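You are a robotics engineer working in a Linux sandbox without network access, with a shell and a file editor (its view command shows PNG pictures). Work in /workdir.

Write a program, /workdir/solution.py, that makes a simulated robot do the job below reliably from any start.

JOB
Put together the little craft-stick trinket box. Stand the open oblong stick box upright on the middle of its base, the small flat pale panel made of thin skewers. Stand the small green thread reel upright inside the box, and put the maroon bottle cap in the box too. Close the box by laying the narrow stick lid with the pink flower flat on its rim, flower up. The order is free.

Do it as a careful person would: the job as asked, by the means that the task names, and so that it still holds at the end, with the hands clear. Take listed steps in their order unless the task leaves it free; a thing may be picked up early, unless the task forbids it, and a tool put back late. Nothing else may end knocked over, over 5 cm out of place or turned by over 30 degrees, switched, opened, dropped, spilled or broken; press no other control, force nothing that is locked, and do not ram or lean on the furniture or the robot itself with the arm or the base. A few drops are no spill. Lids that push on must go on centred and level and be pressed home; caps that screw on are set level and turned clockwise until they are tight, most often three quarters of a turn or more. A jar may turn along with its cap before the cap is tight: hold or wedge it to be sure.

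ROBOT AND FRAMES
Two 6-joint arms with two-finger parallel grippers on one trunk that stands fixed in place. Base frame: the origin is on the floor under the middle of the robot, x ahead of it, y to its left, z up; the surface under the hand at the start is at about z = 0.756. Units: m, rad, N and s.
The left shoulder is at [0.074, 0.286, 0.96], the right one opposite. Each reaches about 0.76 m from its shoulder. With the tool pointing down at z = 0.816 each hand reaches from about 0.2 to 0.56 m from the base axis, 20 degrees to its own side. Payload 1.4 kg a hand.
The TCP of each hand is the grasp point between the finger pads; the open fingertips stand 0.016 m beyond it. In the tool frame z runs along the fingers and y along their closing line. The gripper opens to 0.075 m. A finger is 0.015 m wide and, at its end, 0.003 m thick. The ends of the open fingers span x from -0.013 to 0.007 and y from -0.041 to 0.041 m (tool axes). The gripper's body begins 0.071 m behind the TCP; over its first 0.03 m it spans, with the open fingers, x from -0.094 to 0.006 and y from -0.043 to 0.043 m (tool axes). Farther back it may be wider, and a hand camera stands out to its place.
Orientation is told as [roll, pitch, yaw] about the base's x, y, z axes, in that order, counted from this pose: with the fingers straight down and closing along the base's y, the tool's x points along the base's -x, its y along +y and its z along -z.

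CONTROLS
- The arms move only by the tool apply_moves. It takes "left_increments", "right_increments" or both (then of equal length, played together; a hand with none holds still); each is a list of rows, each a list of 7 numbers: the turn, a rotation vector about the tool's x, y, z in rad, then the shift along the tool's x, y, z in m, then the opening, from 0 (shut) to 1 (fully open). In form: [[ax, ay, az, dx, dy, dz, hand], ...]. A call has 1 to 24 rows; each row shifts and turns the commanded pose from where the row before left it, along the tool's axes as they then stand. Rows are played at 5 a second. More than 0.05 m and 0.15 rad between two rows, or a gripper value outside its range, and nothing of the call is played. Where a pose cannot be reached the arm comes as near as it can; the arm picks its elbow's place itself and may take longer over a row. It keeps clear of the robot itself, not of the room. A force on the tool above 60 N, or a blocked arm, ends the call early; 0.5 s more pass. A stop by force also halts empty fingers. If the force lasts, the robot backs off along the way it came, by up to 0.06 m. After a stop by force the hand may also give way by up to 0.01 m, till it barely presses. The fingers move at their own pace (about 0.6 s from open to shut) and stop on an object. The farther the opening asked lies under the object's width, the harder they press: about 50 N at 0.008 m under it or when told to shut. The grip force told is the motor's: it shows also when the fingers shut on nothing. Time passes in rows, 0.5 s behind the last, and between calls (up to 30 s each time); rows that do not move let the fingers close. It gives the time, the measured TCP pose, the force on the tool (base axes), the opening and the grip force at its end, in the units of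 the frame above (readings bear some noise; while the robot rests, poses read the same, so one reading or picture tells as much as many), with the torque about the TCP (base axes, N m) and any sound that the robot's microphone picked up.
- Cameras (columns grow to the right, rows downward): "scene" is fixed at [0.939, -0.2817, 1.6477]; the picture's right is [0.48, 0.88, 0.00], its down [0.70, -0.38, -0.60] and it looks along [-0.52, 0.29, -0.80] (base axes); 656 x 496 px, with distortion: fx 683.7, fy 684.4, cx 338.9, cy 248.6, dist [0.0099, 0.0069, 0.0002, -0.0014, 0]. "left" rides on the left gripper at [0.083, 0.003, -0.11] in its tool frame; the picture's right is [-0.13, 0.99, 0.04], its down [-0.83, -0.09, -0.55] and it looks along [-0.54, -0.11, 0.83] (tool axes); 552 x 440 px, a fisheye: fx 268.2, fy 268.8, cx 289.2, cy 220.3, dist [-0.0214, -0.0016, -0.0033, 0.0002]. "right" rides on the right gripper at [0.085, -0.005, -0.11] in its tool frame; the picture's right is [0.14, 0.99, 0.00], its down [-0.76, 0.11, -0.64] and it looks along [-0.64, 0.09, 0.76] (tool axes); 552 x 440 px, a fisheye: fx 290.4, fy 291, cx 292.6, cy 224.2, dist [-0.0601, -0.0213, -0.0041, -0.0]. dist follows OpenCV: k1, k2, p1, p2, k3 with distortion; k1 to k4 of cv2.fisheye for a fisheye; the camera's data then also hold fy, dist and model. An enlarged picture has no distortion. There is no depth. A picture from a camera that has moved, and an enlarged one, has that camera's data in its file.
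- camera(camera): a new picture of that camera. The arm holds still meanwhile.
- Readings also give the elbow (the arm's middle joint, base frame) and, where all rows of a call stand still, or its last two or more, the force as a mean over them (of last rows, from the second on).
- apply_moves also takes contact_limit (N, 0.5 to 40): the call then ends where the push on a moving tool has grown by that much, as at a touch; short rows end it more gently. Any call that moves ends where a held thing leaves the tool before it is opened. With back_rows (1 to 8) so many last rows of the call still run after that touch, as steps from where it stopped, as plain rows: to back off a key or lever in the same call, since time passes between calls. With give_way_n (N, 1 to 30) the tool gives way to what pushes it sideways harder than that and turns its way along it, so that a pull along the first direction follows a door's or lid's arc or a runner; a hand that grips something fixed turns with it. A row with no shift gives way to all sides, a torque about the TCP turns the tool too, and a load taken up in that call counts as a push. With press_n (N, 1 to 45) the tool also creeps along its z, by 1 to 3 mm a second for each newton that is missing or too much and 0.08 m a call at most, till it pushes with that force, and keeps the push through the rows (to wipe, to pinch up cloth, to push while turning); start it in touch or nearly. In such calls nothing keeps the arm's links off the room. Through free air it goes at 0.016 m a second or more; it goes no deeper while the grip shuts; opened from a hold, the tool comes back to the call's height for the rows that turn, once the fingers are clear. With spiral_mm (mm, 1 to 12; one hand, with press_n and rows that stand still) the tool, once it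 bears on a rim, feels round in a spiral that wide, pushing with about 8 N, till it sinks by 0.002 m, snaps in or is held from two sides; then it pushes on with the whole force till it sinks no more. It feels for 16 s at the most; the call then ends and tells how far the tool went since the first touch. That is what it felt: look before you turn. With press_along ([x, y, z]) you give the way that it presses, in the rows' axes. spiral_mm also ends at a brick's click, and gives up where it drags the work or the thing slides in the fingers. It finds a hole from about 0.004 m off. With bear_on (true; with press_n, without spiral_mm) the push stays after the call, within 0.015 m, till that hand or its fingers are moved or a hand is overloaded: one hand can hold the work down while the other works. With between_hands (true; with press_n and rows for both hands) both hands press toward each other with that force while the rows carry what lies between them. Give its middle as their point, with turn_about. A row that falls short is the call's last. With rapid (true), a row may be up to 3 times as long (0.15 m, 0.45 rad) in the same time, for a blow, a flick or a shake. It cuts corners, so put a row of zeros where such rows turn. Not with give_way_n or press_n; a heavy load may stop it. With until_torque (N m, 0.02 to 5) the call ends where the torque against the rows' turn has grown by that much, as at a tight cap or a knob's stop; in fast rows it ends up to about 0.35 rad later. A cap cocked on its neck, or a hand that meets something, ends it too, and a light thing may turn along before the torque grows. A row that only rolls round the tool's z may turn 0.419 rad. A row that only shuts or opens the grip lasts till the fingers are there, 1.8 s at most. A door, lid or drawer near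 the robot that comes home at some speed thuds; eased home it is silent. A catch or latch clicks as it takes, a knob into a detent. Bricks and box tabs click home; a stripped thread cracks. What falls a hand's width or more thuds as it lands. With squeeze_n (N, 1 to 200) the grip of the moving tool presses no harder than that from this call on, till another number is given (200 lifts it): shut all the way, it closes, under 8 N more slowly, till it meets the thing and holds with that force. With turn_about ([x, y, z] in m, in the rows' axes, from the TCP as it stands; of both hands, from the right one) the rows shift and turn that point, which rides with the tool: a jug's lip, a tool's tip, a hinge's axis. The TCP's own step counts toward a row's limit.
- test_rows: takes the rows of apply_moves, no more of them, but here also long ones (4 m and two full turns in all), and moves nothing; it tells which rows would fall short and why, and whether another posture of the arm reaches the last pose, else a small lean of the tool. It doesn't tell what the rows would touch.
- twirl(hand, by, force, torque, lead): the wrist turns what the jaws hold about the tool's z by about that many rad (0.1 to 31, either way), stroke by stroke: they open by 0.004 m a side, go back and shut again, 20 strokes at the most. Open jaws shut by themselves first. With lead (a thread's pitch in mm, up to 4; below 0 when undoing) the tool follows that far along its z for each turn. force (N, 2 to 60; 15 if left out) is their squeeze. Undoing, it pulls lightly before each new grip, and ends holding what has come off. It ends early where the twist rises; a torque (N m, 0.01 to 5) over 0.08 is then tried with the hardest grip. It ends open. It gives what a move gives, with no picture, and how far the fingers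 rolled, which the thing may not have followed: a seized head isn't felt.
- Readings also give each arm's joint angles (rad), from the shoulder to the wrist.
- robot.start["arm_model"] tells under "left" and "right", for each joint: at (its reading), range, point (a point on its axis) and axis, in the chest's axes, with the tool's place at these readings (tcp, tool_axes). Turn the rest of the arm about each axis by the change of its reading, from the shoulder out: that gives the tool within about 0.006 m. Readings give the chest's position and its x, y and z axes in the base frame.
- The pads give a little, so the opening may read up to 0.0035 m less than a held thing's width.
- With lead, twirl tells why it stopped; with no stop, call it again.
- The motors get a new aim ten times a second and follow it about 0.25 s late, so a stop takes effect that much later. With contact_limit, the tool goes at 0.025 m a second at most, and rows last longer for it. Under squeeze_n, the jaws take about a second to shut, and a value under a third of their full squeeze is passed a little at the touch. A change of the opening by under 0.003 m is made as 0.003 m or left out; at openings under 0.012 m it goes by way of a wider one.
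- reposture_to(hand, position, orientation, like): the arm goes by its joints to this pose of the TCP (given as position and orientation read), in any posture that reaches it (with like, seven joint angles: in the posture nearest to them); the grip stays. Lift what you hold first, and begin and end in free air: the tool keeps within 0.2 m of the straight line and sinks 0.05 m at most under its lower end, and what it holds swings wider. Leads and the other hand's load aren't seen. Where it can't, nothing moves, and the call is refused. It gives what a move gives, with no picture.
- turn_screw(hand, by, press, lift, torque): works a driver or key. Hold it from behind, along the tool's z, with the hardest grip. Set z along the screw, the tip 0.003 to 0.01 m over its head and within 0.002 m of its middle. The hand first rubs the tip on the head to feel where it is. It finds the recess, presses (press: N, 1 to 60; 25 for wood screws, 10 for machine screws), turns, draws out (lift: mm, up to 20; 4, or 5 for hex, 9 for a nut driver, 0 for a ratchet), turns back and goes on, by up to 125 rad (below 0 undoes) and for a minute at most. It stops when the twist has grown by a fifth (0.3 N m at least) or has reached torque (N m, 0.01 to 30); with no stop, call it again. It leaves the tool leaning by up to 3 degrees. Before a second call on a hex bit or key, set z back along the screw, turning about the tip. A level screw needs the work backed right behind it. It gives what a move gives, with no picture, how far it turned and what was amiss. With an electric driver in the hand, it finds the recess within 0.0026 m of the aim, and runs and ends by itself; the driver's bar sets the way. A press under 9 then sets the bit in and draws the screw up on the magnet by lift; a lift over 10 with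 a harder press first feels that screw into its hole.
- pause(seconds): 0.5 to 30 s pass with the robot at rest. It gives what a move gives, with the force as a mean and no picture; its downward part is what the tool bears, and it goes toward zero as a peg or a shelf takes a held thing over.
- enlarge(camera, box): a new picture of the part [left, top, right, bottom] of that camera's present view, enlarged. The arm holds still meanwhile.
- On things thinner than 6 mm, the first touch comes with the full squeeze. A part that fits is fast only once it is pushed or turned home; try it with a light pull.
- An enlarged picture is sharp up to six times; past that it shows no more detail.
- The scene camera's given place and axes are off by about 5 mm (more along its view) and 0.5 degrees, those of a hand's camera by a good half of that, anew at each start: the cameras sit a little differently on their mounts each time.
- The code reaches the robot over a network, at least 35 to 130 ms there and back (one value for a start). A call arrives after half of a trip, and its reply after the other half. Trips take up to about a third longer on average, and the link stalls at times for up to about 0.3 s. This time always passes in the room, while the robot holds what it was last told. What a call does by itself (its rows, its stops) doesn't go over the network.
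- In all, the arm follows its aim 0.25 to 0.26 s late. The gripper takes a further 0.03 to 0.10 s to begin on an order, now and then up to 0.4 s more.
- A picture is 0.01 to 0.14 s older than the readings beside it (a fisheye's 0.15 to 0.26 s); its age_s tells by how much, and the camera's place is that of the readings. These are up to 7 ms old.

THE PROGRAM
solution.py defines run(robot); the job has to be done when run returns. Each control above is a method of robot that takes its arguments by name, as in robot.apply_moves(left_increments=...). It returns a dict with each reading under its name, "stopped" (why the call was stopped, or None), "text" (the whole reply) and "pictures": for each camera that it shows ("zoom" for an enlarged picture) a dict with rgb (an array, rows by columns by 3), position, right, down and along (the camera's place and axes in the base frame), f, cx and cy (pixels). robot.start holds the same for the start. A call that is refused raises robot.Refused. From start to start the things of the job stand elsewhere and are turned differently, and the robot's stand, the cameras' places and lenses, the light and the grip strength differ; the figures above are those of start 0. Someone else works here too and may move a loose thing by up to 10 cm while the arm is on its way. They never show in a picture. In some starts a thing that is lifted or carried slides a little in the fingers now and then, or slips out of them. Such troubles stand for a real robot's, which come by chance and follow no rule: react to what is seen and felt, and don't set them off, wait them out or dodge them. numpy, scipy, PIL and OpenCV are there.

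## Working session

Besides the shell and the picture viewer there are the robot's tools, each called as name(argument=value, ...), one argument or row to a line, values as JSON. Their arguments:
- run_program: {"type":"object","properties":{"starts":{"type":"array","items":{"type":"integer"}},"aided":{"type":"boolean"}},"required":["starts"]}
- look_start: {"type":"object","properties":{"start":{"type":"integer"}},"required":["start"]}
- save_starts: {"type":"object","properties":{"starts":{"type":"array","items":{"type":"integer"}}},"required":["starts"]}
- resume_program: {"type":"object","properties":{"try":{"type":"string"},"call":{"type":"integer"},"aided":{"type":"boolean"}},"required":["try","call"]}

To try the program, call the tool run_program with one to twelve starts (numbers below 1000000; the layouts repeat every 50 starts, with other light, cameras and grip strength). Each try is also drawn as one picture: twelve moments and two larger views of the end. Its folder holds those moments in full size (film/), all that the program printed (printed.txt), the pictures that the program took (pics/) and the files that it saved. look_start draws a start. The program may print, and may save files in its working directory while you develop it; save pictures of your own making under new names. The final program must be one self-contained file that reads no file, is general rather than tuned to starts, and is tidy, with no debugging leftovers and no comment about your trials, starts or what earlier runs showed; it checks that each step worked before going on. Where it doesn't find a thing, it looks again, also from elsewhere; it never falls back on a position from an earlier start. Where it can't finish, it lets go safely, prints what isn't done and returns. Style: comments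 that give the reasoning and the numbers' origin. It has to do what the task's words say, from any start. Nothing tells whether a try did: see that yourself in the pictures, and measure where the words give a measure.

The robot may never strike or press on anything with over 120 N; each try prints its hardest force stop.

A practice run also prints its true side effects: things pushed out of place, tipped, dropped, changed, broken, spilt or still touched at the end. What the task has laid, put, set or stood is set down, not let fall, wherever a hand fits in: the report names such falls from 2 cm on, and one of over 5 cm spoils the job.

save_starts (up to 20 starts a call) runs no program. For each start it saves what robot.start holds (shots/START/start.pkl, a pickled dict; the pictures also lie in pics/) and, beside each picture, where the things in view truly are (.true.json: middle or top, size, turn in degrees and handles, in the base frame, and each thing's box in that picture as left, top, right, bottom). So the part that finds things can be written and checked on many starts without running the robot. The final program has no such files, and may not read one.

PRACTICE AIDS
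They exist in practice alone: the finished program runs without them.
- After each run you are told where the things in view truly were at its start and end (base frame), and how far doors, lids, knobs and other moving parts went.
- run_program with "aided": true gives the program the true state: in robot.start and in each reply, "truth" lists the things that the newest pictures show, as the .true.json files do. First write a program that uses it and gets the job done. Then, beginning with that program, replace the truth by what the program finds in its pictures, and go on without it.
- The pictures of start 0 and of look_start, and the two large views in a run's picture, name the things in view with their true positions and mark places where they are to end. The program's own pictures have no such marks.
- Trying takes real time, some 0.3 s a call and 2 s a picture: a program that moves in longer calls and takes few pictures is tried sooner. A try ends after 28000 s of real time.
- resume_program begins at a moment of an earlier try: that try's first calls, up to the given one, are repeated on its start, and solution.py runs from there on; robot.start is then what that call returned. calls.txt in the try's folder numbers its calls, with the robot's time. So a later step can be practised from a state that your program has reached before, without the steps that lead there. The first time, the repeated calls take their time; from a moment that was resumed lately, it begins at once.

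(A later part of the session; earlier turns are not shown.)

```bash
cd /workdir && cat src/c_things.py
```

```text
# ---------------------------------------------------------------- the things (mm, measured in enlarged pictures)
# Each frame has its origin under the middle of the thing, x along its length and z up.

class Thing:
    """`patches` are points that should have a colour, as (map, none, full, points); `body` is a
    list of point sets whose hulls fill the thing; `spin` is the turn after which it looks alike;
    `marks` is the part of the outline that needs no paper behind it."""

    def __init__(self, name, outline, patches, body, spin, marks=None):
        self.name, self.outline, self.patches, self.spin, self.marks = name, outline, patches, spin, marks or outline
        self.solids = [solid(part) for part in body]
        self.body = [np.array(part) * MM for part in body]
        self.corners = np.vstack(self.body)
        self.radius, self.height = np.hypot(*self.corners.T[:2]).max(), self.corners[:, 2].max()
        self.yaws = np.arange(0, spin, 8 * DEG) if spin else [0.0]
        grid = np.mgrid[-64:65:8, -64:65:8, 1:2].reshape(3, -1).T * MM
        self.footprint = np.vstack([self.corners, grid[(grid @ self.solids[0][:, :3].T + self.solids[0][:, 3] < 0).all(1)]])


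def sides(corners):
    return zip(corners, corners[1:] + corners[:1])


# The box is a little wider at its +x end. Its long rim sticks lie on the short ones.
BOX_OUTSIDE = [(-50.5, -29.5), (44.8, -35.0), (49.8, 35.0), (-44.3, 29.7)]
BOX_INSIDE = [(-41.1, -21.5), (37.1, -26.0), (40.7, 25.9), (-36.5, 21.5)]
BOX_FLOOR, BOX_SEAT, BOX_TOP = 9.0, 43.8, 45.3
BOX_WELL = solid(prism(BOX_INSIDE, -100, 200))
BOX_WALLS = [solid(prism(outer + inner, 0, BOX_TOP)) for outer, inner in zip(sides(BOX_OUTSIDE), sides(BOX_INSIDE))]


def make_box():
    edges = []
    for k, (outer, inner) in enumerate(zip(sides(BOX_OUTSIDE), sides(BOX_INSIDE))):
        top, count = (BOX_SEAT, 14) if k % 2 else (BOX_TOP, 22)
        edges += line(*outer, top - 1.4, top, "yellow", count, 9.5)
        edges += line(*inner[::-1], top - 0.4, top, "yellow", count, 2)
    for x, y in ((-41.0, 25.3), (47.3, 30.3), (-47.5, -25.6), (41.7, -30.5)):
        edges += arc((x, y), 4.5, BOX_TOP - 1.4, BOX_TOP, "yellow", 5, np.array([-50, 50]) + 180 * (x < 0))
    rim = [edge[1] for side in sides(list((np.array(BOX_OUTSIDE) + BOX_INSIDE) / 2))
           for edge in line(*side, BOX_TOP, BOX_TOP, None, 5, 5)]
    inside = [(x, y, BOX_TOP) for x in (-25, 0, 25) for y in (-12, 12)]
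    return Thing("box", Outline(edges), [("yellow", 0.15, 0.3, rim), ("paper", 1, 0, inside)],
                 [prism(BOX_OUTSIDE, 0, BOX_TOP)], 2 * np.pi)


PANEL_CORNERS = [(-55.8, 40.0), (-51.5, -39.9), (55.8, -40.0), (51.5, 39.9)]
PANEL_TOP = 7.0


def make_panel():
    edges = []
    # Cross sticks stand out near the ends of the long sides, so those stretches are left out.
    for side, low, high, trim in zip(sides(PANEL_CORNERS), (3.2, 4.6) * 2, (6.0, 5.8) * 2, (4, 16) * 2):
        edges += line(*side, low, high, "wood", 24, trim)
    inside = [(x, y, 6) for x in (-42, -14, 14, 42) for y in (-28, 0, 28)]
    around = [(x, y, 6) for x in (-64, 64) for y in (-25, 0, 25)] + [(x, y, 6) for x in (-35, 0, 35) for y in (-49, 49)]
    return Thing("panel", Outline(edges), [("wood", 0.1, 0.22, inside), ("paper", 0, 1, around)],
                 [prism(PANEL_CORNERS, 0, PANEL_TOP)], np.pi)


FLOWER = 30.8, 9.1
FLOWER_PLANE = pose((*FLOWER, 18.0), turn((22 * DEG, 0, 0)))


def petals():
    """Five round petals, each without the stretch that a ribbon covers."""
    edges, R = [], FLOWER_PLANE[:3, :3]
    for angle, span in zip(57.7 + 72 * np.arange(5), ((-15, 53), (-60, 60), (-20, 80), (-80, 10), (-80, 25))):
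        edges += arc(13.5 * turn(UP * angle * DEG)[:2, 0], 8.3, -0.35, 0.35, "pink", 7, angle + np.array(span))
    return [(*apply(FLOWER_PLANE, [near, far]), R @ out, R @ along, colour) for near, far, out, along, colour in edges]


def make_lid():
    """A plate of sticks 1.7 thick with a pink stripe at either end and a brown disc at the wide
    one; the flower stands over the disc, and a stick lies aslant along the +y side."""
    edges = line((-45, -17.5), (45, -23), 0.1, 1.7, "wood", 26, 9) + line((45, 22.2), (-45, 17.9), 0.1, 1.7, "wood", 22, 1)
    for across in (-1, -1 / 3, 1 / 3, 1):
        edges += arc((-44.6, 13.3 * across + 0.2), 4.3, 0.1, 1.7, "wood", 5, (130, 230))
        if across > -1:
            edges += arc((46.5, 18.3 * across - 0.4), 4.3, 0.1, 1.7, "wood", 5, (-50, 50))
    stripes = line((-41.2, -15.5), (-37.6, 19.5), 3.7, 2.8, "pink", 14, 1.2)  # a stick lies on this edge
    for a, b, count in (((-42.2, 20.4), (-44.7, -16.4), 14), ((-37.9, 20.5), (-42.2, 20.7), 3),
                        ((-44.5, -16.7), (-40.5, -17.2), 3), ((-17.1, 7.4), (-20.6, 3.2), 4),
                        ((42.2, -12.5), (40.3, -26.9), 6), ((40.3, -26.7), (46.8, -27.8), 4),
                        ((46.3, -27.5), (48.3, -12.0), 6)):
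        stripes += line(a, b, 2.1, 2.4, "pink", count, 1.2)
    flower = [*apply(FLOWER_PLANE, prism(ring((0, 0), 22, 0, 12), 0, 3.3))]
    stick = prism([(-36, 22), (-36, 12), (4, 8), (4, 19)], 2, 7)
    disc = prism(ring((20.8, 1.8), 23.5, 0, 12), 2.5, 4.6)
    plate = prism([(-49, -17.5), (51, -24), (51, 22.2), (-49, 20.5)], 0, 3)
    colours = [("pink", 0.05, 0.2, ring(FLOWER, 12, 19, 10)),
               ("wood", 0.1, 0.25, [(x, y, 2) for x in (-35, -22, -9) for y in (-12, 0)]),
               ("paper", 0, 1, [(x, y, 1) for x in (-40, -15) for y in (-27, 29)])]
    parts = [solid(flower + [(4, 13, 18), (52, 30, 20)]), solid(stick), solid(disc)]
    return Thing("lid", Outline(edges + stripes, parts, petals()), colours, [plate, flower], 2 * np.pi,
                 Outline(stripes, parts, petals()))


def make_round(name, colour, radius, height, taper):
    """In the box the glossy side of reel and cap mirrors the floor, and only the top stands out."""
    colours = [(colour, 0.2, 0.4, ring((0, 0), 12, height - 2, 12)), ("paper", 0, 1, ring((0, 0), 28, height / 2, 12))]
    whole = Outline(arc((0, 0), radius, 0.2, height - 0.2, colour, 60, taper=taper))
    top = Outline(arc((0, 0), radius, height - 0.6, height - 0.2, colour, 60))
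    return Thing(name, whole, colours, [prism(ring((0, 0), radius, 0, 12), 0, height)], 0, top)


def make_fallen_reel():
    colours = [("green", 0.2, 0.4, [(x, y, 16) for x in (-6, 0, 6) for y in (-10, -4, 4, 10)]),
               ("paper", 0, 1, ring((0, 0), 30, 16, 12))]
    body = [(x, y, z) for x in (-10, 10) for y, z, _ in ring((0, 16), 16, 0, 12)]
    return Thing("fallen reel", LyingSpool(16.0, 13.7, 20.0, "green"), colours, [body], np.pi)


BOX, PANEL, LID, FALLEN_REEL = make_box(), make_panel(), make_lid(), make_fallen_reel()
REEL, CAP = make_round("reel", "green", 16.0, 20.0, 0.1), make_round("cap", "red", 17.5, 12.0, 0.9)


def forms(thing):
    """The ways in which a thing may lie."""
    return (REEL, FALLEN_REEL) if thing is REEL else (thing,)
```

```bash
cd /workdir && cat src/d_arm.py
```

```text
# ---------------------------------------------------------------- the hand's shape (mm, tool axes)
# Seen from the side a finger is a triangle with a flat tip 12 wide: its edge on the camera's
# side is straight and the other one slants. It thickens with the height above the tip.

TIP = np.array([2.0, 0.0, 16.0]) * MM
FULL_GAP = 0.075
FINGERS_DOWN = np.diag([-1.0, 1.0, -1.0])  # the tool's axes at zero roll, pitch and yaw
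FINGER_HEIGHTS, FINGER_BACKS, FINGER_THICKNESS = (0, 29, 53, 72), (-5, -31, -53, -94), (2.7, 7.9, 17.3, 24)


def finger_section(height, side):
    back, thick = (np.interp(height, FINGER_HEIGHTS, v) for v in (FINGER_BACKS, FINGER_THICKNESS))
    return [(x, side * y, 16 - height) for x in (7, back) for y in (0, thick)]


FINGER_SOLIDS = [(side, solid(finger_section(low, side) + finger_section(high, side)))
                 for side in (-1, 1) for low, high in zip(FINGER_HEIGHTS, FINGER_HEIGHTS[1:])]
PALM = prism([(7, 45), (7, -45), (-94, -45), (-94, 45)], -56, -85)
PALM_SOLID = solid(PALM)
# From the camera to the foot of a small thing between the fingers.
SIGHT_LINE = np.linspace((84, 0, -110), (22, 0, 22), 9) * MM


def finger_points(gap, heights):
    return np.vstack([np.array(finger_section(h, side)) * MM + (0, side * gap / 2, 0) for h in heights for side in (-1, 1)])


def hand_points(gap):
    """Points on the fingers, the palm, and the camera with its bar."""
    camera = [(45, 0, -114), (91, 13, -103), (91, -13, -103), (107, 13, -119), (107, -13, -119)]
    return np.vstack([finger_points(gap, (0, 10, 20, 35, 53, 72)), np.array(PALM[::2] + camera) * MM])


def finger_outline(gap):
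    """The fingers' edges as the hand's camera sees them."""
    edges = []
    for side in (-1, 1):
        def at(x, thick, height):
            return x, side * (gap / MM / 2 + thick), 16 - height
        edges += stroke(at(7, 2.1, 0), at(7, 7.2, 28), (0, side, 0), "dark", 16, 1.5)
        edges += stroke(at(7, 8.7, 32), at(7, 17, 52), (0, side, 0), "dark", 8, 1)
        edges += stroke(at(-7.6, 0, 2), at(-35, 0, 42), (0, -side, 0), "dark", 16, 2)
        edges += stroke(at(-7.6, 0, 0.7), at(7, 0, 0.7), (0, -side, 0), "dark", 5, 3)
        edges += stroke(at(7, 0.3, 1.8), at(7, 1.8, 1.8), (0, 0, 1), "dark", 3)
    return Outline(edges)


def hand_pose(point, yaw, lean):
    """The tool's pose with its fingertips over `point`, their lowest corner at its height.
    A lean points the fingers outward along `yaw`, which adds reach and lowers the camera."""
    R = turn(UP * yaw) @ turn([0, -lean, 0]) @ FINGERS_DOWN
    return pose(point + UP * 5 * MM * abs(np.sin(lean)) - R @ TIP, R)


def heading(T):
    return np.arctan2(-T[0, 1], T[1, 1])


# ---------------------------------------------------------------- an arm

ROW_SHIFT, ROW_TURN, ROWS_A_CALL = 0.045, 0.14, 24  # just within what apply_moves takes
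# Link lengths, from the joints' axes in robot.start["arm_model"].
SHOULDER_OUT, UPPER_ARM, FOREARM, FOREARM_BEND, WRIST_LINK = 0.020, 0.264, 0.2522, 0.240, 0.074
LONGEST_SPAN = UPPER_ARM + FOREARM - 8 * MM  # any straighter, the elbow no longer follows its command
MOST_PITCH, MOST_ROLL = 86 * DEG, 116 * DEG  # 2 degrees short of the wrist's stops, since the command runs ahead
WRIST_IN_TOOL = np.array([-0.044, 0.0, -0.1663])
# Measured by stepping each joint to and fro (rad): friction makes it trail its command by SLACK,
# the arm's weight adds SAG, and each step comes out longer or shorter by about SCATTER.
SLACK, SAG = np.array([4.5, 13.5, 6, 6, 8, 6]) * 1e-3, np.array([0, 3.5, 2, 0, 0, 0]) * 1e-3
SCATTER = np.array([0.7, 2, 3, 2.5, 1.5, 1.5]) * 1e-3
# The wrist's joints are off by some 2 degrees each (pitch, swing, roll); sag and the mounting of
# hand and arm add smaller tilts. These offsets are learnt from things that lie level.
OFFSET_DOUBT = spread(*np.array([2.5, 2.5, 2, 0.5, 0.4, 0.4, 0.4, 0.4]) * DEG)


class Arm:
    """One arm with its camera. `read` is the tool's pose by the motors, `tool` the same with the
    tilt put right that the camera has shown, and `command` the pose last asked for."""

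    def __init__(self, robot, side):
        self.robot, self.side, self.camera = robot, side, Camera(robot, side)
        start = robot.start
        self.shoulder = np.add(start["chest position"], [*start["arm_model"][side]["point"][0][:2], 0])
        self.offsets, self.offset_doubt = np.zeros(8), OFFSET_DOUBT
        self.take(start)
        self.command, self.adrift, self.opening, self.ways = self.read, False, 1.0, np.zeros(6)
        self.view = self.given_view = inv(self.camera.lens.pose) @ self.read
        self.calibration = 0.4  # the best share of the fingers' outline found so far
        # The bias leads from where the scene camera sees a thing to where this arm finds it.
        self.bias, self.bias_known = np.zeros(3), False
        self.load, self.grip, self.held, self.hold_gap = None, None, None, None

    def take(self, reply):
        R = Rotation.from_euler("xyz", reply[self.side + "_orientation"]).as_matrix() @ FINGERS_DOWN
        self.read, self.gap = pose(reply[self.side + "_position"], R), reply[self.side + "_finger_gap"]
        self.joints = list(reply[self.side + "_joint angles"])

    @property
    def tool(self):
        return nudge(self.read, np.r_[0, 0, 0, self.tilt_model(self.read) @ self.offsets])

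    def as_read(self, T):
        """Tool poses as the motors would read them (the small turn is taken to second order)."""
        tilt, read = (self.tilt_model(T) @ self.offsets)[..., None], T.copy()
        first = np.cross(tilt, T[..., :3, :3], axis=-2)
        read[..., :3, :3] += np.cross(tilt, first, axis=-2) / 2 - first
        return read

    # -- reach

    def posture(self, T):
        """For tool poses: the wrist's place from the shoulder, the arm's outward direction, the
        pitch joints' axis, the direction of the link before the wrist, the distance that upper
        arm and forearm span, and the forearm's angle from the vertical."""
        wrist = T[..., :3, 3] + T[..., :3, :3] @ WRIST_IN_TOOL - self.shoulder
        out = wrist * [1, 1, 0] / np.linalg.norm(wrist[..., :2], axis=-1, keepdims=True)
        axis = np.cross(UP, out)
        link = T[..., :3, 2] - axis * (T[..., :3, 2] * axis).sum(-1, keepdims=True)
        link /= np.linalg.norm(link, axis=-1, keepdims=True)
        span = wrist - WRIST_LINK * link - SHOULDER_OUT * out
        length = np.linalg.norm(span, axis=-1)
        bend = np.arccos(((FOREARM ** 2 + length ** 2 - UPPER_ARM ** 2) / (2 * FOREARM * length)).clip(-1, 0.998))
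        return wrist, out, axis, link, length, np.arctan2((span * out).sum(-1), span[..., 2]) + bend

    def jacobian(self, T):
        """How each of the six joints shifts and turns the tool."""
        wrist, out, axis, link, _, forearm = self.posture(T)
        fourth = wrist - WRIST_LINK * link
        elbow = fourth - FOREARM * (out * np.sin(forearm) + UP * np.cos(forearm))
        axes = np.array([UP, axis, axis, axis, np.cross(axis, link), T[:3, 2]])
        levers = T[:3, 3] - self.shoulder - np.array([0 * out, SHOULDER_OUT * out, elbow, fourth, wrist, wrist])
        return np.c_[np.cross(axes, levers), axes].T

    def margins(self, T):
        """For poses as read: the reach that is left (m), and the angle to the nearest stop of a wrist joint."""
        _, out, axis, link, length, forearm = self.posture(T)
        pitch = wrap(np.arctan2((link * out).sum(-1), link[..., 2]) - forearm - FOREARM_BEND)
        unrolled = np.cross(axis, link)
        roll = np.arctan2((unrolled * T[..., :3, 1]).sum(-1), (unrolled * T[..., :3, 0]).sum(-1))
        return LONGEST_SPAN - length, np.minimum(MOST_PITCH - np.abs(pitch), MOST_ROLL - np.abs(roll))

    def reaches(self, T):
        return np.minimum(*self.margins(self.as_read(T))) > 0

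    def strain(self, hands):
        """Cost of working at these poses (in the scene camera's frame) and 3 cm over them."""
        hands = self.as_read(pose(self.bias) @ hands)
        camera_x = hands[..., 0, 3] + hands[..., 0, :3] @ np.array([0.107, 0, -0.119])
        near = np.minimum(np.linalg.norm(self.posture(hands)[0][..., :2], axis=-1), camera_x)
        low = self.margins(hands)
        hands[..., 2, 3] += 30 * MM
        reach, angle = np.minimum(low, self.margins(hands))
        cost = 3 * ramp(reach, 40 * MM, 0) ** 2 + 2 * ramp(angle, 14 * DEG, 2 * DEG) ** 2 + 2 * ramp(near, 0.24, 0.19)
        return np.where((reach < 0) | (angle < 2 * DEG) | (near < 0.19), NEVER, cost)

    def within_reach(self, T):
        """The nearest pose to T that the arm reaches: drawn toward the shoulder or, less gladly, lowered."""
        if self.reaches(T):
            return T
        inward, down = np.mgrid[0:81:2, 0:31:3].reshape(2, -1) * MM
        near = np.repeat(T[None], len(down), 0)
        near[:, :3, 3] -= np.outer(inward, self.posture(T)[1]) + np.outer(down, UP)
        return near[np.argmin(inward + 5 * down + NEVER * ~self.reaches(near))]

    def parking(self, eye):
        """A pose out of the other arm's way, swung aside just so far that the arm (a slab 40 cm
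        long and 33 cm high) hides least of the table from this eye."""
        slab = solid(prism([(-50, -60), (400, -60), (400, 60), (-50, 60)], -20, 330))
        frames = [flat(*self.shoulder, np.sign(self.shoulder[1]) * swing * DEG) for swing in (65, 85, 105, 125)]
        frame = min(frames, key=lambda T: hidden(apply(inv(T), eye), apply(inv(T), WORK_AREA), slab).sum())
        return hand_pose(apply(frame, (0.29, 0, 0)), yaw_of(frame), 0)

    # -- moving

    def play(self, poses, **options):
        """Leads the commanded pose through these poses, one a row where the rows' limits allow. A
        row that is out of reach ends its call, with the command left where the arm got to; up to
        three such rows are passed over."""
        passed_over = 0
        while poses:
            path = [self.command]
            for goal in poses:
                start, step = path[-1], step_to(path[-1], goal)
                count = int(max(np.linalg.norm(step[:3]) / ROW_SHIFT, np.linalg.norm(step[3:]) / ROW_TURN)) + 1
                path += [nudge(start, step * (k + 1) / count) for k in range(count)]
            rows = [inv(before) @ after for before, after in zip(path, path[1:ROWS_A_CALL + 1])]
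            options[self.side + "_increments"] = [np.r_[turn_of(row), row[:3, 3], self.opening].tolist() for row in rows]
            reply = self.robot.apply_moves(**options)
            self.take(reply)
            short = re.search(r"out of reach.*?row (\d+)", reply["text"])
            self.command, *poses = path[int(short[1]) if short else len(rows):]
            if reply["stopped"] or short:
                self.command, self.adrift, passed_over = self.read, not reply["stopped"], passed_over + 1
            if reply["stopped"] or passed_over > 3:
                raise Trouble(f"the {self.side} arm stopped: {reply['stopped'] or 'out of reach'}")

    def anchor(self):
        """After a row out of reach the command is known only to about a degree, and rows are
        relative. Asking outright for the present pose (in free air) makes it known again."""
        if self.adrift:
            here = self.read
            angles = Rotation.from_matrix(here[:3, :3] @ FINGERS_DOWN).as_euler("xyz")
            with suppress(self.robot.Refused):
                self.take(self.robot.reposture_to(hand=self.side, position=here[:3, 3].tolist(),
                                                  orientation=angles.tolist(), like=self.joints))
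                self.command, self.adrift = here, False

    def route(self, start, goal, stride):
        """Poses from start to goal that swing about the shoulder and keep the wrist's roll off its stops."""
        ends = []
        for T in (start, goal):
            x, y, z = T[:3, 3] - self.shoulder
            bearing = np.arctan2(y, x)
            ends.append(np.r_[np.hypot(x, y), z, bearing, bearing + wrap(heading(T) - bearing),
                              turn_of(turn(-UP * heading(T)) @ T[:3, :3] @ FINGERS_DOWN)])
        change = ends[1] - ends[0]
        count = int(max(np.linalg.norm(goal[:3, 3] - start[:3, 3]), np.linalg.norm(change[3:]) / 4) * 1.2 / stride) + 2
        return [pose(self.shoulder + (r * np.cos(bearing), r * np.sin(bearing), z),
                     turn(UP * yaw) @ turn(lean) @ FINGERS_DOWN)
                for r, z, bearing, yaw, *lean in np.linspace(*ends, count)]

    def lead(self):
        """By how much each joint's command is ahead of it, apart from the sag."""
        return np.linalg.solve(self.jacobian(self.read), step_to(self.read, self.command)) + SAG

    def glide(self, path):
        """Follows a path, with each joint's command ahead by its slack in the way that it turns."""
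        lead, last, commands = self.lead(), self.read, []
        for T in self.as_read(np.array(path)):
            jacobian = self.jacobian(T)
            lead = np.clip(lead + 2 * np.linalg.solve(jacobian, step_to(last, T)), -SLACK, SLACK)
            commands.append(nudge(T, jacobian @ (lead - SAG)))
            last = T
        self.unlearn_tilt(0.4)
        self.play(commands)
        self.ways = np.sign(self.lead())

    def centre(self):
        """What has to be in the right place (tool axes): the load, or else the fingertips. A slant
        in the fingers that lifts the load's edge by under 2 mm does no harm, and is not made up for."""
        if not self.load:
            return pose(TIP)
        back, most = turn_of(inv(self.grip.hand @ self.held)) * (1, 1, 0), 2 * MM / self.load.radius
        return self.held @ pose(R=turn(back * most / max(np.linalg.norm(back), most)))

    def correct(self, goal):
        """One short step toward the goal. Every joint that moves adds its scatter, and one that
        turns back (against its last way) far more, so the step uses only the joints that pay."""
        centre, effect = self.centre(), self.jacobian(self.read)
        effect[:3] += np.cross(effect[3:].T, self.tool[:3, :3] @ centre[:3, 3]).T
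        # Height matters half as much as the place, and a degree as much as 0.6 mm.
        weights = np.array([1, 1, 0.5, 0.035, 0.035, 0.035])
        miss, effect = weights * step_to(self.tool @ centre, self.within_reach(goal) @ centre), weights[:, None] * effect

        def error(want):
            scatter = np.where(want * self.ways < 0, SLACK / 2, SCATTER * (want != 0))
            return np.sum((effect @ want - miss) ** 2) + np.sum((effect * scatter) ** 2)

        want = min((np.linalg.lstsq(effect * used, miss, rcond=None)[0] * used for used in product((0, 1), repeat=6)), key=error)
        # Part of the present lead is chance, so it is blended with the usual one. Against
        # something in the way the push thus levels off at four times the step.
        lead, usual = self.lead(), SLACK * np.sign(want)
        more = np.where(want * self.ways < 0, 0.8 * usual - lead, 0.25 * (usual - lead) * (want != 0))
        self.ways = np.where(want == 0, self.ways, np.sign(want))
        step = self.jacobian(self.command) @ (want + more)
        count = int(np.linalg.norm(miss[:3] / weights[:3]) / (8 * MM)) + 1
        self.unlearn_tilt(0.05)
        self.play([nudge(self.command, step * (k + 1) / count) for k in range(count)])

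    def rise(self, *heights):
        start = self.tool
        self.glide([self.within_reach(raised(start, height)) for height in heights])

    def pressure(self):
        """How far the command lies below the tool, beyond what friction accounts for (about 1.3 N a mm)."""
        lead = self.lead()
        return -self.jacobian(self.read)[2] @ (lead - lead.clip(-SLACK, SLACK))

    def set_gap(self, gap, **options):
        """Moves the fingers and waits until they are there or stand still."""
        self.opening = float(np.clip(gap / FULL_GAP, 0, 1))
        for _ in range(3):
            before = self.gap
            self.play([self.command] * 2, **options)
            if abs(self.gap - gap) < 0.2 * MM or abs(self.gap - before) < 0.3 * MM:
                break

    def holds(self):
        """Whether the fingers are still as far apart as the load keeps them."""
        if self.load and self.gap < max(self.hold_gap - 6 * MM, 0.3 * MM):
            self.load = None
        return self.load is not None

    # -- seeing

    def blockers(self, with_load=True):
        """What hides the table from the hand's camera, as (pose in the camera's axes, faces)."""
        parts = [(self.view @ pose((0, side * self.gap / 2, 0)), faces) for side, faces in FINGER_SOLIDS]
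        if self.load and with_load:
            parts += [(self.view @ self.held, faces) for faces in self.load.solids]
        return parts + [(self.view, PALM_SOLID)]

    def calibrate(self):
        """The camera's given place on the hand is off by some mm; the open fingers show by how much."""
        if self.calibration > 0.9:
            return
        outline = finger_outline(self.gap)
        picture = self.camera.close_up(apply(self.given_view, outline.far), 12 * MM)
        shift, _, share = fit(picture, outline, self.given_view, pose(), spread(*[4 * MM] * 3, *[0.3 * DEG] * 3),
                              reaches=(9, 7, 5, 4, 3, 2, 1.2, 1.2))
        note("calibrate", self.side, shift[:3, 3] / MM, share, picture=picture, items=[(outline, self.given_view @ shift)])
        if share > self.calibration:
            self.view, self.calibration = self.given_view @ shift, share

    def prospect(self, thing, place, tool):
        """How well the camera would see a thing with the tool at this pose: the share of its
        outline that shows at over 8 degrees, and by about how much its place would be left open.
        An edge fixes the thing only across the view of it, to 0.3 mm for some 20 points."""
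        seen, lens, outline = self.view @ inv(tool) @ place, self.camera.lens, thing.outline
        rays = inv(seen)[:3, 3] - outline.far
        shown = lens.shows(lens.project(apply(seen, outline.far)), 30) & outline.in_view(seen, self.blockers())
        shown &= rays[:, 2] > np.sin(8 * DEG) * np.linalg.norm(rays, axis=1)
        across = np.cross(rays, outline.along)
        slopes = (np.c_[across, np.cross(outline.far, across)] / np.linalg.norm(across, axis=1, keepdims=True))[shown]
        certainty = slopes.T @ slopes / (1.3 * MM) ** 2 + np.linalg.inv(spread(*np.repeat([8 * MM, 2 * DEG], 3)))
        return shown.mean(), np.sqrt(np.linalg.inv(certainty)[:2, :2].trace())

    def tilt_model(self, T):
        """How each of the offsets turns the tool."""
        wrist, _, axis, link, _, _ = self.posture(T)
        stretch = (np.linalg.norm(wrist[..., :2], axis=-1, keepdims=True) - 0.45) / 0.1
        x, y, z = np.moveaxis(T[..., :3, :3], -1, 0)
        return np.stack([axis, np.cross(axis, link), z, axis * stretch, x, y, 0 * x + (1, 0, 0), 0 * x + (0, 1, 0)], -1)

    def tilt_doubt(self):
        """Covariance of the tool's tilt, with 0.4 degrees for what the offsets do not explain."""
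        model = self.tilt_model(self.read)[:2]
        return model @ self.offset_doubt @ model.T + spread(0.4 * DEG, 0.4 * DEG)

    def learn_tilt(self, seeming_tilt, doubt_after):
        """A level thing that seems tilted tells the tool's tilt (a Kalman step)."""
        doubt = self.tilt_doubt()
        gain = self.offset_doubt @ self.tilt_model(self.read)[:2].T @ np.linalg.inv(doubt)
        self.offsets = self.offsets - gain @ seeming_tilt
        self.offset_doubt = self.offset_doubt - gain @ (doubt - doubt_after) @ gain.T

    def unlearn_tilt(self, share):
        """The wrist's gears have up to 5 degrees of play, which a move or a touch may take up."""
        self.offset_doubt = self.offset_doubt + share * (OFFSET_DOUBT - self.offset_doubt)
```

```bash
cd /workdir && cat src/e_plan.py
```

```text
# ---------------------------------------------------------------- ways to hold and to put each thing

TURNS = np.arange(0, 360, 15) * DEG
LEANS = np.array([0, 10, 20, 30, 35, 40, 45]) * DEG
# Firm enough for things of 3 to 30 g, and far from denting them (N).
SQUEEZE = {BOX: 25, LID: 18, REEL: 15, FALLEN_REEL: 15, CAP: 12}
# How much the fingers open to let go; in the box there is little room for it.
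RELEASE = {BOX: 9 * MM, LID: 12 * MM, REEL: 4 * MM, FALLEN_REEL: 16 * MM, CAP: 7 * MM}


class Grip:
    """The hand's pose in the thing's frame, the gap to come with, the width held, and a cost."""

    def __init__(self, kind, point, yaw, lean, gap, width, cost):
        self.kind, self.hand = kind, hand_pose(np.array(point) * MM, yaw, lean)
        self.tip, self.gap, self.width = point[2] * MM, gap * MM, width * MM
        # The camera looks down at 57 degrees less the lean, and under 20 it hardly tells distance.
        self.cost = cost + (lean / (36 * DEG)) ** 8


def box_grips():
    """By one wall, with the fingertips clear of what is inside, or across the whole box."""
    grips = []
    for a, b in sides(list((np.array(BOX_OUTSIDE) + BOX_INSIDE) / 2)):
        yaw, long = np.arctan2(*(b - a)[::-1]), np.linalg.norm(b - a) > 70
        for share in (0.3, 0.5, 0.7) if long else (0.5,):
            grips += [Grip("wall", (*(a + share * (b - a)), 33), yaw + back, lean, 24, 8.7, 0.5 + abs(share - 0.5))
                      for back in (0, np.pi) for lean in LEANS]
    return grips + [Grip("across", (x, 0, 28), back, lean, 75, 65.2 + 0.115 * x, abs(x) / 50)
                    for x in (-25, 0) for back in (0, np.pi) for lean in LEANS]


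def lid_grips():
    """By the flower, like a knob, or by the plate's long edges. The flower slopes across the
    lid, so it holds only while the fingers close within 40 degrees of the lid's length. At the
    edges the fingertips are on the table, as near to the heavy end as they can be without
    touching the flower, which begins at x = 12 and is 28 high."""
    grips = []
    for lean in LEANS:
        grips += [Grip("flower", (*FLOWER, 8), (side + off) * DEG, lean, 56, 36, 1.5 * (off / 40) ** 2)
                  for side in (90, 270) for off in (0, -20, 20, -40, 40)]
        for yaw, spill in ((0, 7 + 28 * np.tan(max(42 * DEG - lean, 0))), (np.pi, 5 + 28 * np.tan(lean))):
            for x in sorted({min(10 - spill, -4), -30}):
                grips.append(Grip("edges", (x, 0, 0), yaw, lean, 58, 40.3 + 0.11 * x, 0.5 - x / 40 + 2 * lean))
    return grips


def fallen_reel_grips():
    """Round its middle, so that a change of lean tips it up, or by the top of its flanges."""
    leans = np.arange(-30, 41, 10) * DEG
    return ([Grip("round", (0, 0, 12), back, lean, gap, 30, cost)
             for back in (0, np.pi) for lean in leans for gap, cost in ((48, 0), (35, 3))]
            + [Grip("flanges", (0, 0, 23), side * DEG, lean, gap, 19.5, cost)
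               for side in (90, 270) for lean in leans for gap, cost in ((34, 0), (26, 1))])


GRIPS = {
    BOX: box_grips(),
    LID: lid_grips(),
    FALLEN_REEL: fallen_reel_grips(),
    # The box is too narrow for whole fingers, so the reel is held by its top 7 mm (with a narrow
    # gap to take it from the box), and the cap by its wall unless it lies upside down.
    REEL: [Grip("round", (0, 0, 13), 0, lean, gap, 31.5, cost) for lean in LEANS for gap, cost in ((48, 0), (38, 2))],
    CAP: [Grip("wall", (0, side * 16.5, 3), 0, lean, 16, 3.3, 0) for lean in LEANS for side in (-1, 1)]
    + [Grip("round", (0, 0, 6), 0, lean, 50, 34, 2) for lean in LEANS],
}


def crowding(hands, gap, give=0.0):
    """Cost of hand poses (in the box's frame) by the room left between the fingers and the
    walls. With `give`, fingers may nudge the light box aside by that much."""
    points = carried(hands, finger_points(gap, range(0, 48, 2)))
    room = -(points @ BOX_WELL[:, :3].T + BOX_WELL[:, 3]).max(-1)
    room = np.where(points[..., 2] < BOX_TOP * MM, room, 1).min(-1)
    return ramp(room, 4 * MM, 0) ** 2 + 2 * (1 - room / (1.2 * MM)).clip(0) + NEVER * (room < -give)


class Goal:
    """Where a thing is to go: a choice of poses, with costs, in the frame of what it is put on."""

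    def __init__(self, base, poses, costs=0.0, inside=False):
        self.base, self.poses, self.costs, self.inside = base, np.array(poses), np.zeros(len(poses)) + costs, inside

    def costs_with(self, hand, gap, give=0.0):
        """Cost of each pose with the hand at this pose in the thing's frame."""
        return self.costs + (crowding(self.poses @ hand, gap, give) if self.inside else 0)


def in_box(x, most):
    """On the floor, or some mm over it where the fingers could not open any lower."""
    choices = [(yaw, up) for yaw in range(0, 360, 10) for up in range(0, most + 1, 3)]
    return Goal(BOX, [flat(x * MM, 0, (BOX_FLOOR + up) * MM, yaw * DEG) for yaw, up in choices],
                [up / 6 + (up / 9) ** 2 for _, up in choices], inside=True)


def lengthwise(base, height, offs, costs, reversed_cost):
    return Goal(base, [flat(0, 0, height * MM, (end + off) * DEG) for end in (0, 180) for off in offs],
                np.r_[costs, np.add(costs, reversed_cost)])


# The box is 77 long inside: the cap (35) goes in the narrow end and the reel (32) in the wide one,
# where the fingers fit beside it. The box's feet only just fit on the panel and the lid only rests
# on the short rim sticks, so both go lengthwise; a few degrees off are allowed where reach is short.
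GOALS = {
    CAP: in_box(-19.5, 30),
    REEL: in_box(19.5, 15),
    BOX: lengthwise(PANEL, PANEL_TOP, (0, -4, 4, -7, 7), (0, 0.8, 0.8, 2.5, 2.5), 0),
    LID: lengthwise(BOX, BOX_SEAT, (0, -4, 4), (0, 1.5, 1.5), 0.5),
}
LEVEL = 4 * DEG  # what tilts more than this does not lie flat


def skew(thing, base):
    return abs(wrap(yaw_of(thing) - yaw_of(base), np.pi))


def stands_on(box, panel, ease=1.0):
    """The box's feet are all on the panel while it is within 1 cm of the middle and 14 degrees of lengthwise."""
    return apart(box, panel) < ease * 8 * MM and skew(box, panel) < ease * 11 * DEG and tilt_of(box) < LEVEL


def closes(lid, box, ease=1.0):
    """The lid overlaps each short rim stick by 11 mm, so within 7 to 9 mm of the middle it lies safely."""
    return apart(lid, box) < ease * 7 * MM and skew(lid, box) < ease * 10 * DEG and tilt_of(lid) < 1.5 * LEVEL


def over(thing, place, point):
    """Whether a point lies over the thing's footprint."""
    faces = thing.solids[0]
    return bool((faces[:, :3] @ np.r_[apply(inv(place), point)[:2], MM] + faces[:, 3] < 0).all())


# ---------------------------------------------------------------- the table

class Ground:
    """How high things stand on the table, from one scene picture. What is not paper is taken as
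    an obstacle: narrow ones are low, like the peg; wide ones reach as high as the picture allows."""

    CELL, CORNER, SHAPE = 4 * MM, np.array([0.25, -0.7]), (160, 350)

    def __init__(self, picture, places, first_places):
        self.places, self.first_places, self.cache = dict(places), first_places, {}
        grid = np.dstack([np.indices(self.SHAPE).transpose(1, 2, 0) * self.CELL + self.CORNER,
                          np.full(self.SHAPE, TABLE_LEVEL)])

        def covered(height):
            pixels = picture.project(apply(inv(picture.pose), grid + UP * height))
            return ~picture.shows(pixels, 0) | (sample(picture.maps["paper"], pixels) < 0.5)

        foot = covered(0)
        for thing, place in places.items():
            for faces in thing.solids:
                foot &= ~hidden(apply(inv(place), picture.pose[:3, 3]), apply(inv(place), grid), faces, 8 * MM)
        narrow, wide = (cv2.morphologyEx(foot.astype(np.uint8), cv2.MORPH_OPEN, disc) > 0
                        for disc in (np.ones((2, 2)), self.disc(14 * MM)))
        # What shows before a good stretch of paper has begun is the floor, not something on the table.
        wide &= np.cumsum(~foot, axis=0) * self.CELL > 0.15
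        self.clutter = np.where(narrow, 15 * MM, 0).astype(np.float32)
        for height in np.arange(20, 110, 10) * MM:
            self.clutter[wide] = height
            wide &= covered(height)

    def update(self, thing, place):
        self.places[thing], self.cache = place, {}

    def disc(self, radius):
        size = 2 * round(radius / self.CELL) + 1
        return cv2.getStructuringElement(cv2.MORPH_ELLIPSE, (size, size))

    def height_at(self, points, margin, without):
        """The highest obstacle within `margin` of each point."""
        if (margin, without) not in self.cache:
            heights = self.clutter.copy()
            for thing, place in self.places.items():
                for part in thing.body if thing not in without else ():
                    corners = apply(place, part)
                    cells = ((corners[:, :2] - self.CORNER) / self.CELL).round().astype(np.int32)
                    patch = cv2.fillConvexPoly(np.zeros_like(heights), cv2.convexHull(cells[:, ::-1].copy()), 1.0)
                    heights = np.maximum(heights, patch * np.float32(corners[:, 2].max() - TABLE_LEVEL))
            self.cache[margin, without] = cv2.dilate(heights, self.disc(margin))
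        cells = ((points[..., :2] - self.CORNER) / self.CELL).round().astype(int).clip(0, np.array(self.SHAPE) - 1)
        return self.cache[margin, without][cells[..., 0], cells[..., 1]]

    def overlap(self, hands, points, margin, without):
        """How far the hand (`points`, tool axes) would have to rise to pass over all obstacles."""
        spots = carried(hands, points)
        heights = self.height_at(spots, margin, without)
        return np.where(heights > 0, heights + TABLE_LEVEL - spots[..., 2], -1).max(-1)

    def free_spots(self, thing):
        """Places with room for the thing, with a cost for tight ones. Pale floor looks like
        paper, so they keep between and behind the places where the things first lay."""
        known = np.vstack([apply(place, other.corners)[:, :2]
                           for other, place in {**self.places, **self.first_places}.items()])
        edges = ConvexHull(np.vstack([known, known + (0.1, 0)])).equations
        points = np.mgrid[0.3:0.7:0.02, -0.4:0.4:0.02].reshape(2, -1).T
        points = points[(points @ edges[:, :2].T + edges[:, 2]).max(1) < -15 * MM]
        spots = np.array([flat(*point, TABLE_LEVEL, yaw) for point in points for yaw in TURNS]).reshape(-1, 4, 4)
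        cover = carried(spots, thing.footprint)
        beyond = (cover[..., :2] @ edges[:, :2].T + edges[:, 2]).max((1, 2))
        cost = 4 * ramp(beyond, 0, 25 * MM) ** 2 + NEVER * (beyond > 25 * MM)
        for margin, price in ((12, NEVER), (20, 3), (28, 1), (44, 0.3)):
            cost += price * (self.height_at(cover, margin * MM, (thing,)).max(1) > 0)
        return spots[cost < NEVER], cost[cost < NEVER]

    def stances(self, arm, hands, gap, without):
        """Cost of working at these hand poses, by the arm's stretch, the room round the hand and the view."""
        # Palm and camera keep off the table, and the fingers close along a level line.
        lowest = (hands[..., 2, :3] @ hand_points(gap)[-9:].T).min(-1) + hands[..., 2, 3] - TABLE_LEVEL
        cost = arm.strain(hands) + 8 * ramp(lowest, 32 * MM, 12 * MM) ** 2
        cost += NEVER * ((lowest < 12 * MM) | (np.abs(hands[..., 2, 1]) > 0.5))
        able = cost < NEVER
        for margin, price in ((4, 10), (12, 2), (24, 0.5)):
            overlap = self.overlap(hands[able], hand_points(gap), margin * MM, without)
            cost[able] += price * ramp(overlap, -6 * MM, 6 * MM)
        cost[able] += 2 * ramp(self.overlap(hands[able], SIGHT_LINE, 4 * MM, without), -5 * MM, 15 * MM)
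        return cost


# ---------------------------------------------------------------- choosing the next move

Move = namedtuple("Move", "cost thing arm grip place goal")


class Planner:
    """Chooses arm, grip and place by their costs. A thing that no one grip can take to its
    goal is first set down where another grip or the other hand can."""

    HANDLING = 2.5  # the cost of one more pick and put

    def __init__(self, arms, ground, places, failures):
        self.arms, self.ground, self.places, self.failures = arms, ground, places, failures

    def handling(self, thing):
        """Costs as [arm, grip] of a pick and put. A move that has failed is soon varied, and a
        kind of grip that has failed is given up after two tries."""
        return np.array([[self.HANDLING + grip.cost + 0.4 * self.failures[arm, grip] ** 2
                          + 6 * self.failures[thing, grip.kind] ** 2 for grip in GRIPS[thing]] for arm in self.arms])

    def holding(self, thing, places, without=()):
        """Costs as [place, arm, grip] of holding the thing at the places."""
        return np.stack([np.stack([self.ground.stances(arm, places @ grip.hand, grip.gap, (thing, *without))
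                                   for grip in GRIPS[thing]], -1) for arm in self.arms], 1)

    def putting(self, thing, places, goal):
        """Costs as [place, arm, grip] of the thing's best pose on a base that stands at the places."""
        cost = np.full((len(places), len(self.arms), len(GRIPS[thing])), NEVER)
        for k, grip in enumerate(GRIPS[thing]):
            gap = grip.width + RELEASE[thing]
            own = goal.costs_with(grip.hand, gap)
            best = [p for p in np.argsort(own)[:20] if own[p] < NEVER]
            for a, arm in enumerate(self.arms if best else ()):
                hands = places[:, None] @ (goal.poses[best] @ grip.hand)
                cost[:, a, k] = (self.ground.stances(arm, hands, gap, (thing, goal.base)) + own[best]).min(1)
        return cost

    def taking(self, thing):
        """The ways the thing may count as turned where it is, and the costs of taking it there."""
        place, box = self.places[thing], self.places[BOX]
        places = np.array([place] if thing.spin else [place @ flat(0, 0, 0, yaw) for yaw in TURNS])
        on_box = thing is not BOX and over(BOX, box, place[:3, 3])
        cost = self.holding(thing, places, (BOX,) * on_box) + self.handling(thing)
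        for k, grip in enumerate(GRIPS[thing] if on_box else ()):
            cost[:, :, k] += crowding(inv(box) @ places @ grip.hand, grip.gap, 8 * MM)[:, None]
        return places, cost

    def finishing(self, thing):
        return self.putting(thing, self.places[GOALS[thing].base][None], GOALS[thing])[0]

    def stopovers(self, thing, start):
        """Free spots with their [spot, arm, grip] costs of getting there and of leaving again."""
        spots, tight = self.ground.free_spots(thing)
        stance = leave = self.holding(thing, spots)
        if not thing.spin:
            same = (np.abs(spots[:, None, :2, 3] - spots[:, :2, 3]) < MM).all(-1)
            leave = np.array([stance[row].min(0) for row in same]).reshape(stance.shape)
        return spots, start + stance + tight[:, None, None], leave + self.handling(thing)

    def choose(self, thing, places, source, options):
        total, costs, goal = min(options, key=lambda option: option[0])
        a, k = np.unravel_index(costs.argmin(), costs.shape)
        return Move(total, thing, self.arms[a], GRIPS[thing][k], places[source[:, a, k].argmin()], goal)

    def move(self, thing, aside=False):
        """The best move toward the thing's goal or, with `aside`, out of the way."""
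        places, source = self.taking(thing)
        start, end = source.min(0), self.finishing(thing)
        options = [((start + end).min() + NEVER * aside, start + end, GOALS[thing])]
        if options[0][0] > 2 * self.HANDLING + start.min():
            spots, there, leave = self.stopovers(thing, start)
            totals = there.min((1, 2), initial=NEVER) + (leave + end).min((1, 2), initial=NEVER)
            options += [(totals[s], there[s], Goal(None, spots[s:s + 1])) for s in np.argsort(totals)[:1]]
        return self.choose(thing, places, source, options)

    def move_to_stand_up(self):
        """A fallen reel is set down on the edge of one flange, tipped so far (over 32 degrees)
        that it comes to stand. Where there is no room for that grip it is first laid down elsewhere."""
        places, source = self.taking(FALLEN_REEL)
        spots, tight = self.ground.free_spots(FALLEN_REEL)
        tight = 2 * tight + 3 * np.linalg.norm(spots[:, :2, 3] - places[0, :2, 3], axis=1)
        few, options = np.argsort(tight)[:1000], [(NEVER, source[0], None)]
        for angle, extra in ((0, 2 * self.HANDLING), (-60, 0), (60, 0), (-50, 1.5), (50, 1.5)):
            tipped = pose(R=turn((0, angle * DEG, 0))) @ pose(-UP * 16 * MM)
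            ends = spots[few] @ raised(tipped, -apply(tipped, FALLEN_REEL.corners)[:, 2].min())
            there = source[0] + self.holding(FALLEN_REEL, ends) + tight[few, None, None] + extra
            options += [(cost.min(), cost, Goal(None, [end])) for cost, end in zip(there, ends)]
        return self.choose(FALLEN_REEL, places, source, options)

    def move_to_fill(self, things):
        """The next move toward having these things in the box. Fingers fit in it only at a few
        angles, so the box is first taken to wherever filling it and going on is easiest."""
        starts = {thing: self.taking(thing)[1].min(0) for thing in things}

        def via(start, end):
            direct = (start + end).min((-1, -2))
            return np.minimum(direct, start.min((-1, -2)) + 2 * self.HANDLING + end.min((-1, -2)))

        def filling(boxes):
            return sum(via(starts[thing], self.putting(thing, boxes, GOALS[thing])) for thing in things)

        places, source = self.taking(BOX)
        end, panel = self.finishing(BOX), self.places[PANEL]
        stay = filling(places)[0] + (0 if stands_on(places[0], panel) else via(source[0], end))
        options = [(NEVER, source[0], None)]
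        if stay > (len(things) + 1) * self.HANDLING and all(start.min() < NEVER for start in starts.values()):
            spots, there, leave = self.stopovers(BOX, source[0])
            few = np.argsort(there.min((1, 2), initial=NEVER) + via(leave, end))[:600]
            totals = there[few].min((1, 2), initial=NEVER) + via(leave[few], end) + filling(spots[few])
            options += [(total, there[s], Goal(None, spots[s:s + 1])) for total, s in zip(totals, few)]
            if not any(apart(self.places[thing], panel) < PANEL.radius for thing in things):
                for seat, extra in zip(GOALS[BOX].poses, GOALS[BOX].costs):
                    there = source[0] + self.putting(BOX, panel[None], Goal(PANEL, [seat], extra))[0]
                    options.append((there.min() + filling((panel @ seat)[None])[0], there, Goal(PANEL, [seat])))
        best = self.choose(BOX, places, source, options)
        note("fill plan: stay", round(stay, 1), "move", round(best.cost, 1))
        return best if best.cost < min(stay - 1, NEVER) else self.move(things[0])
```

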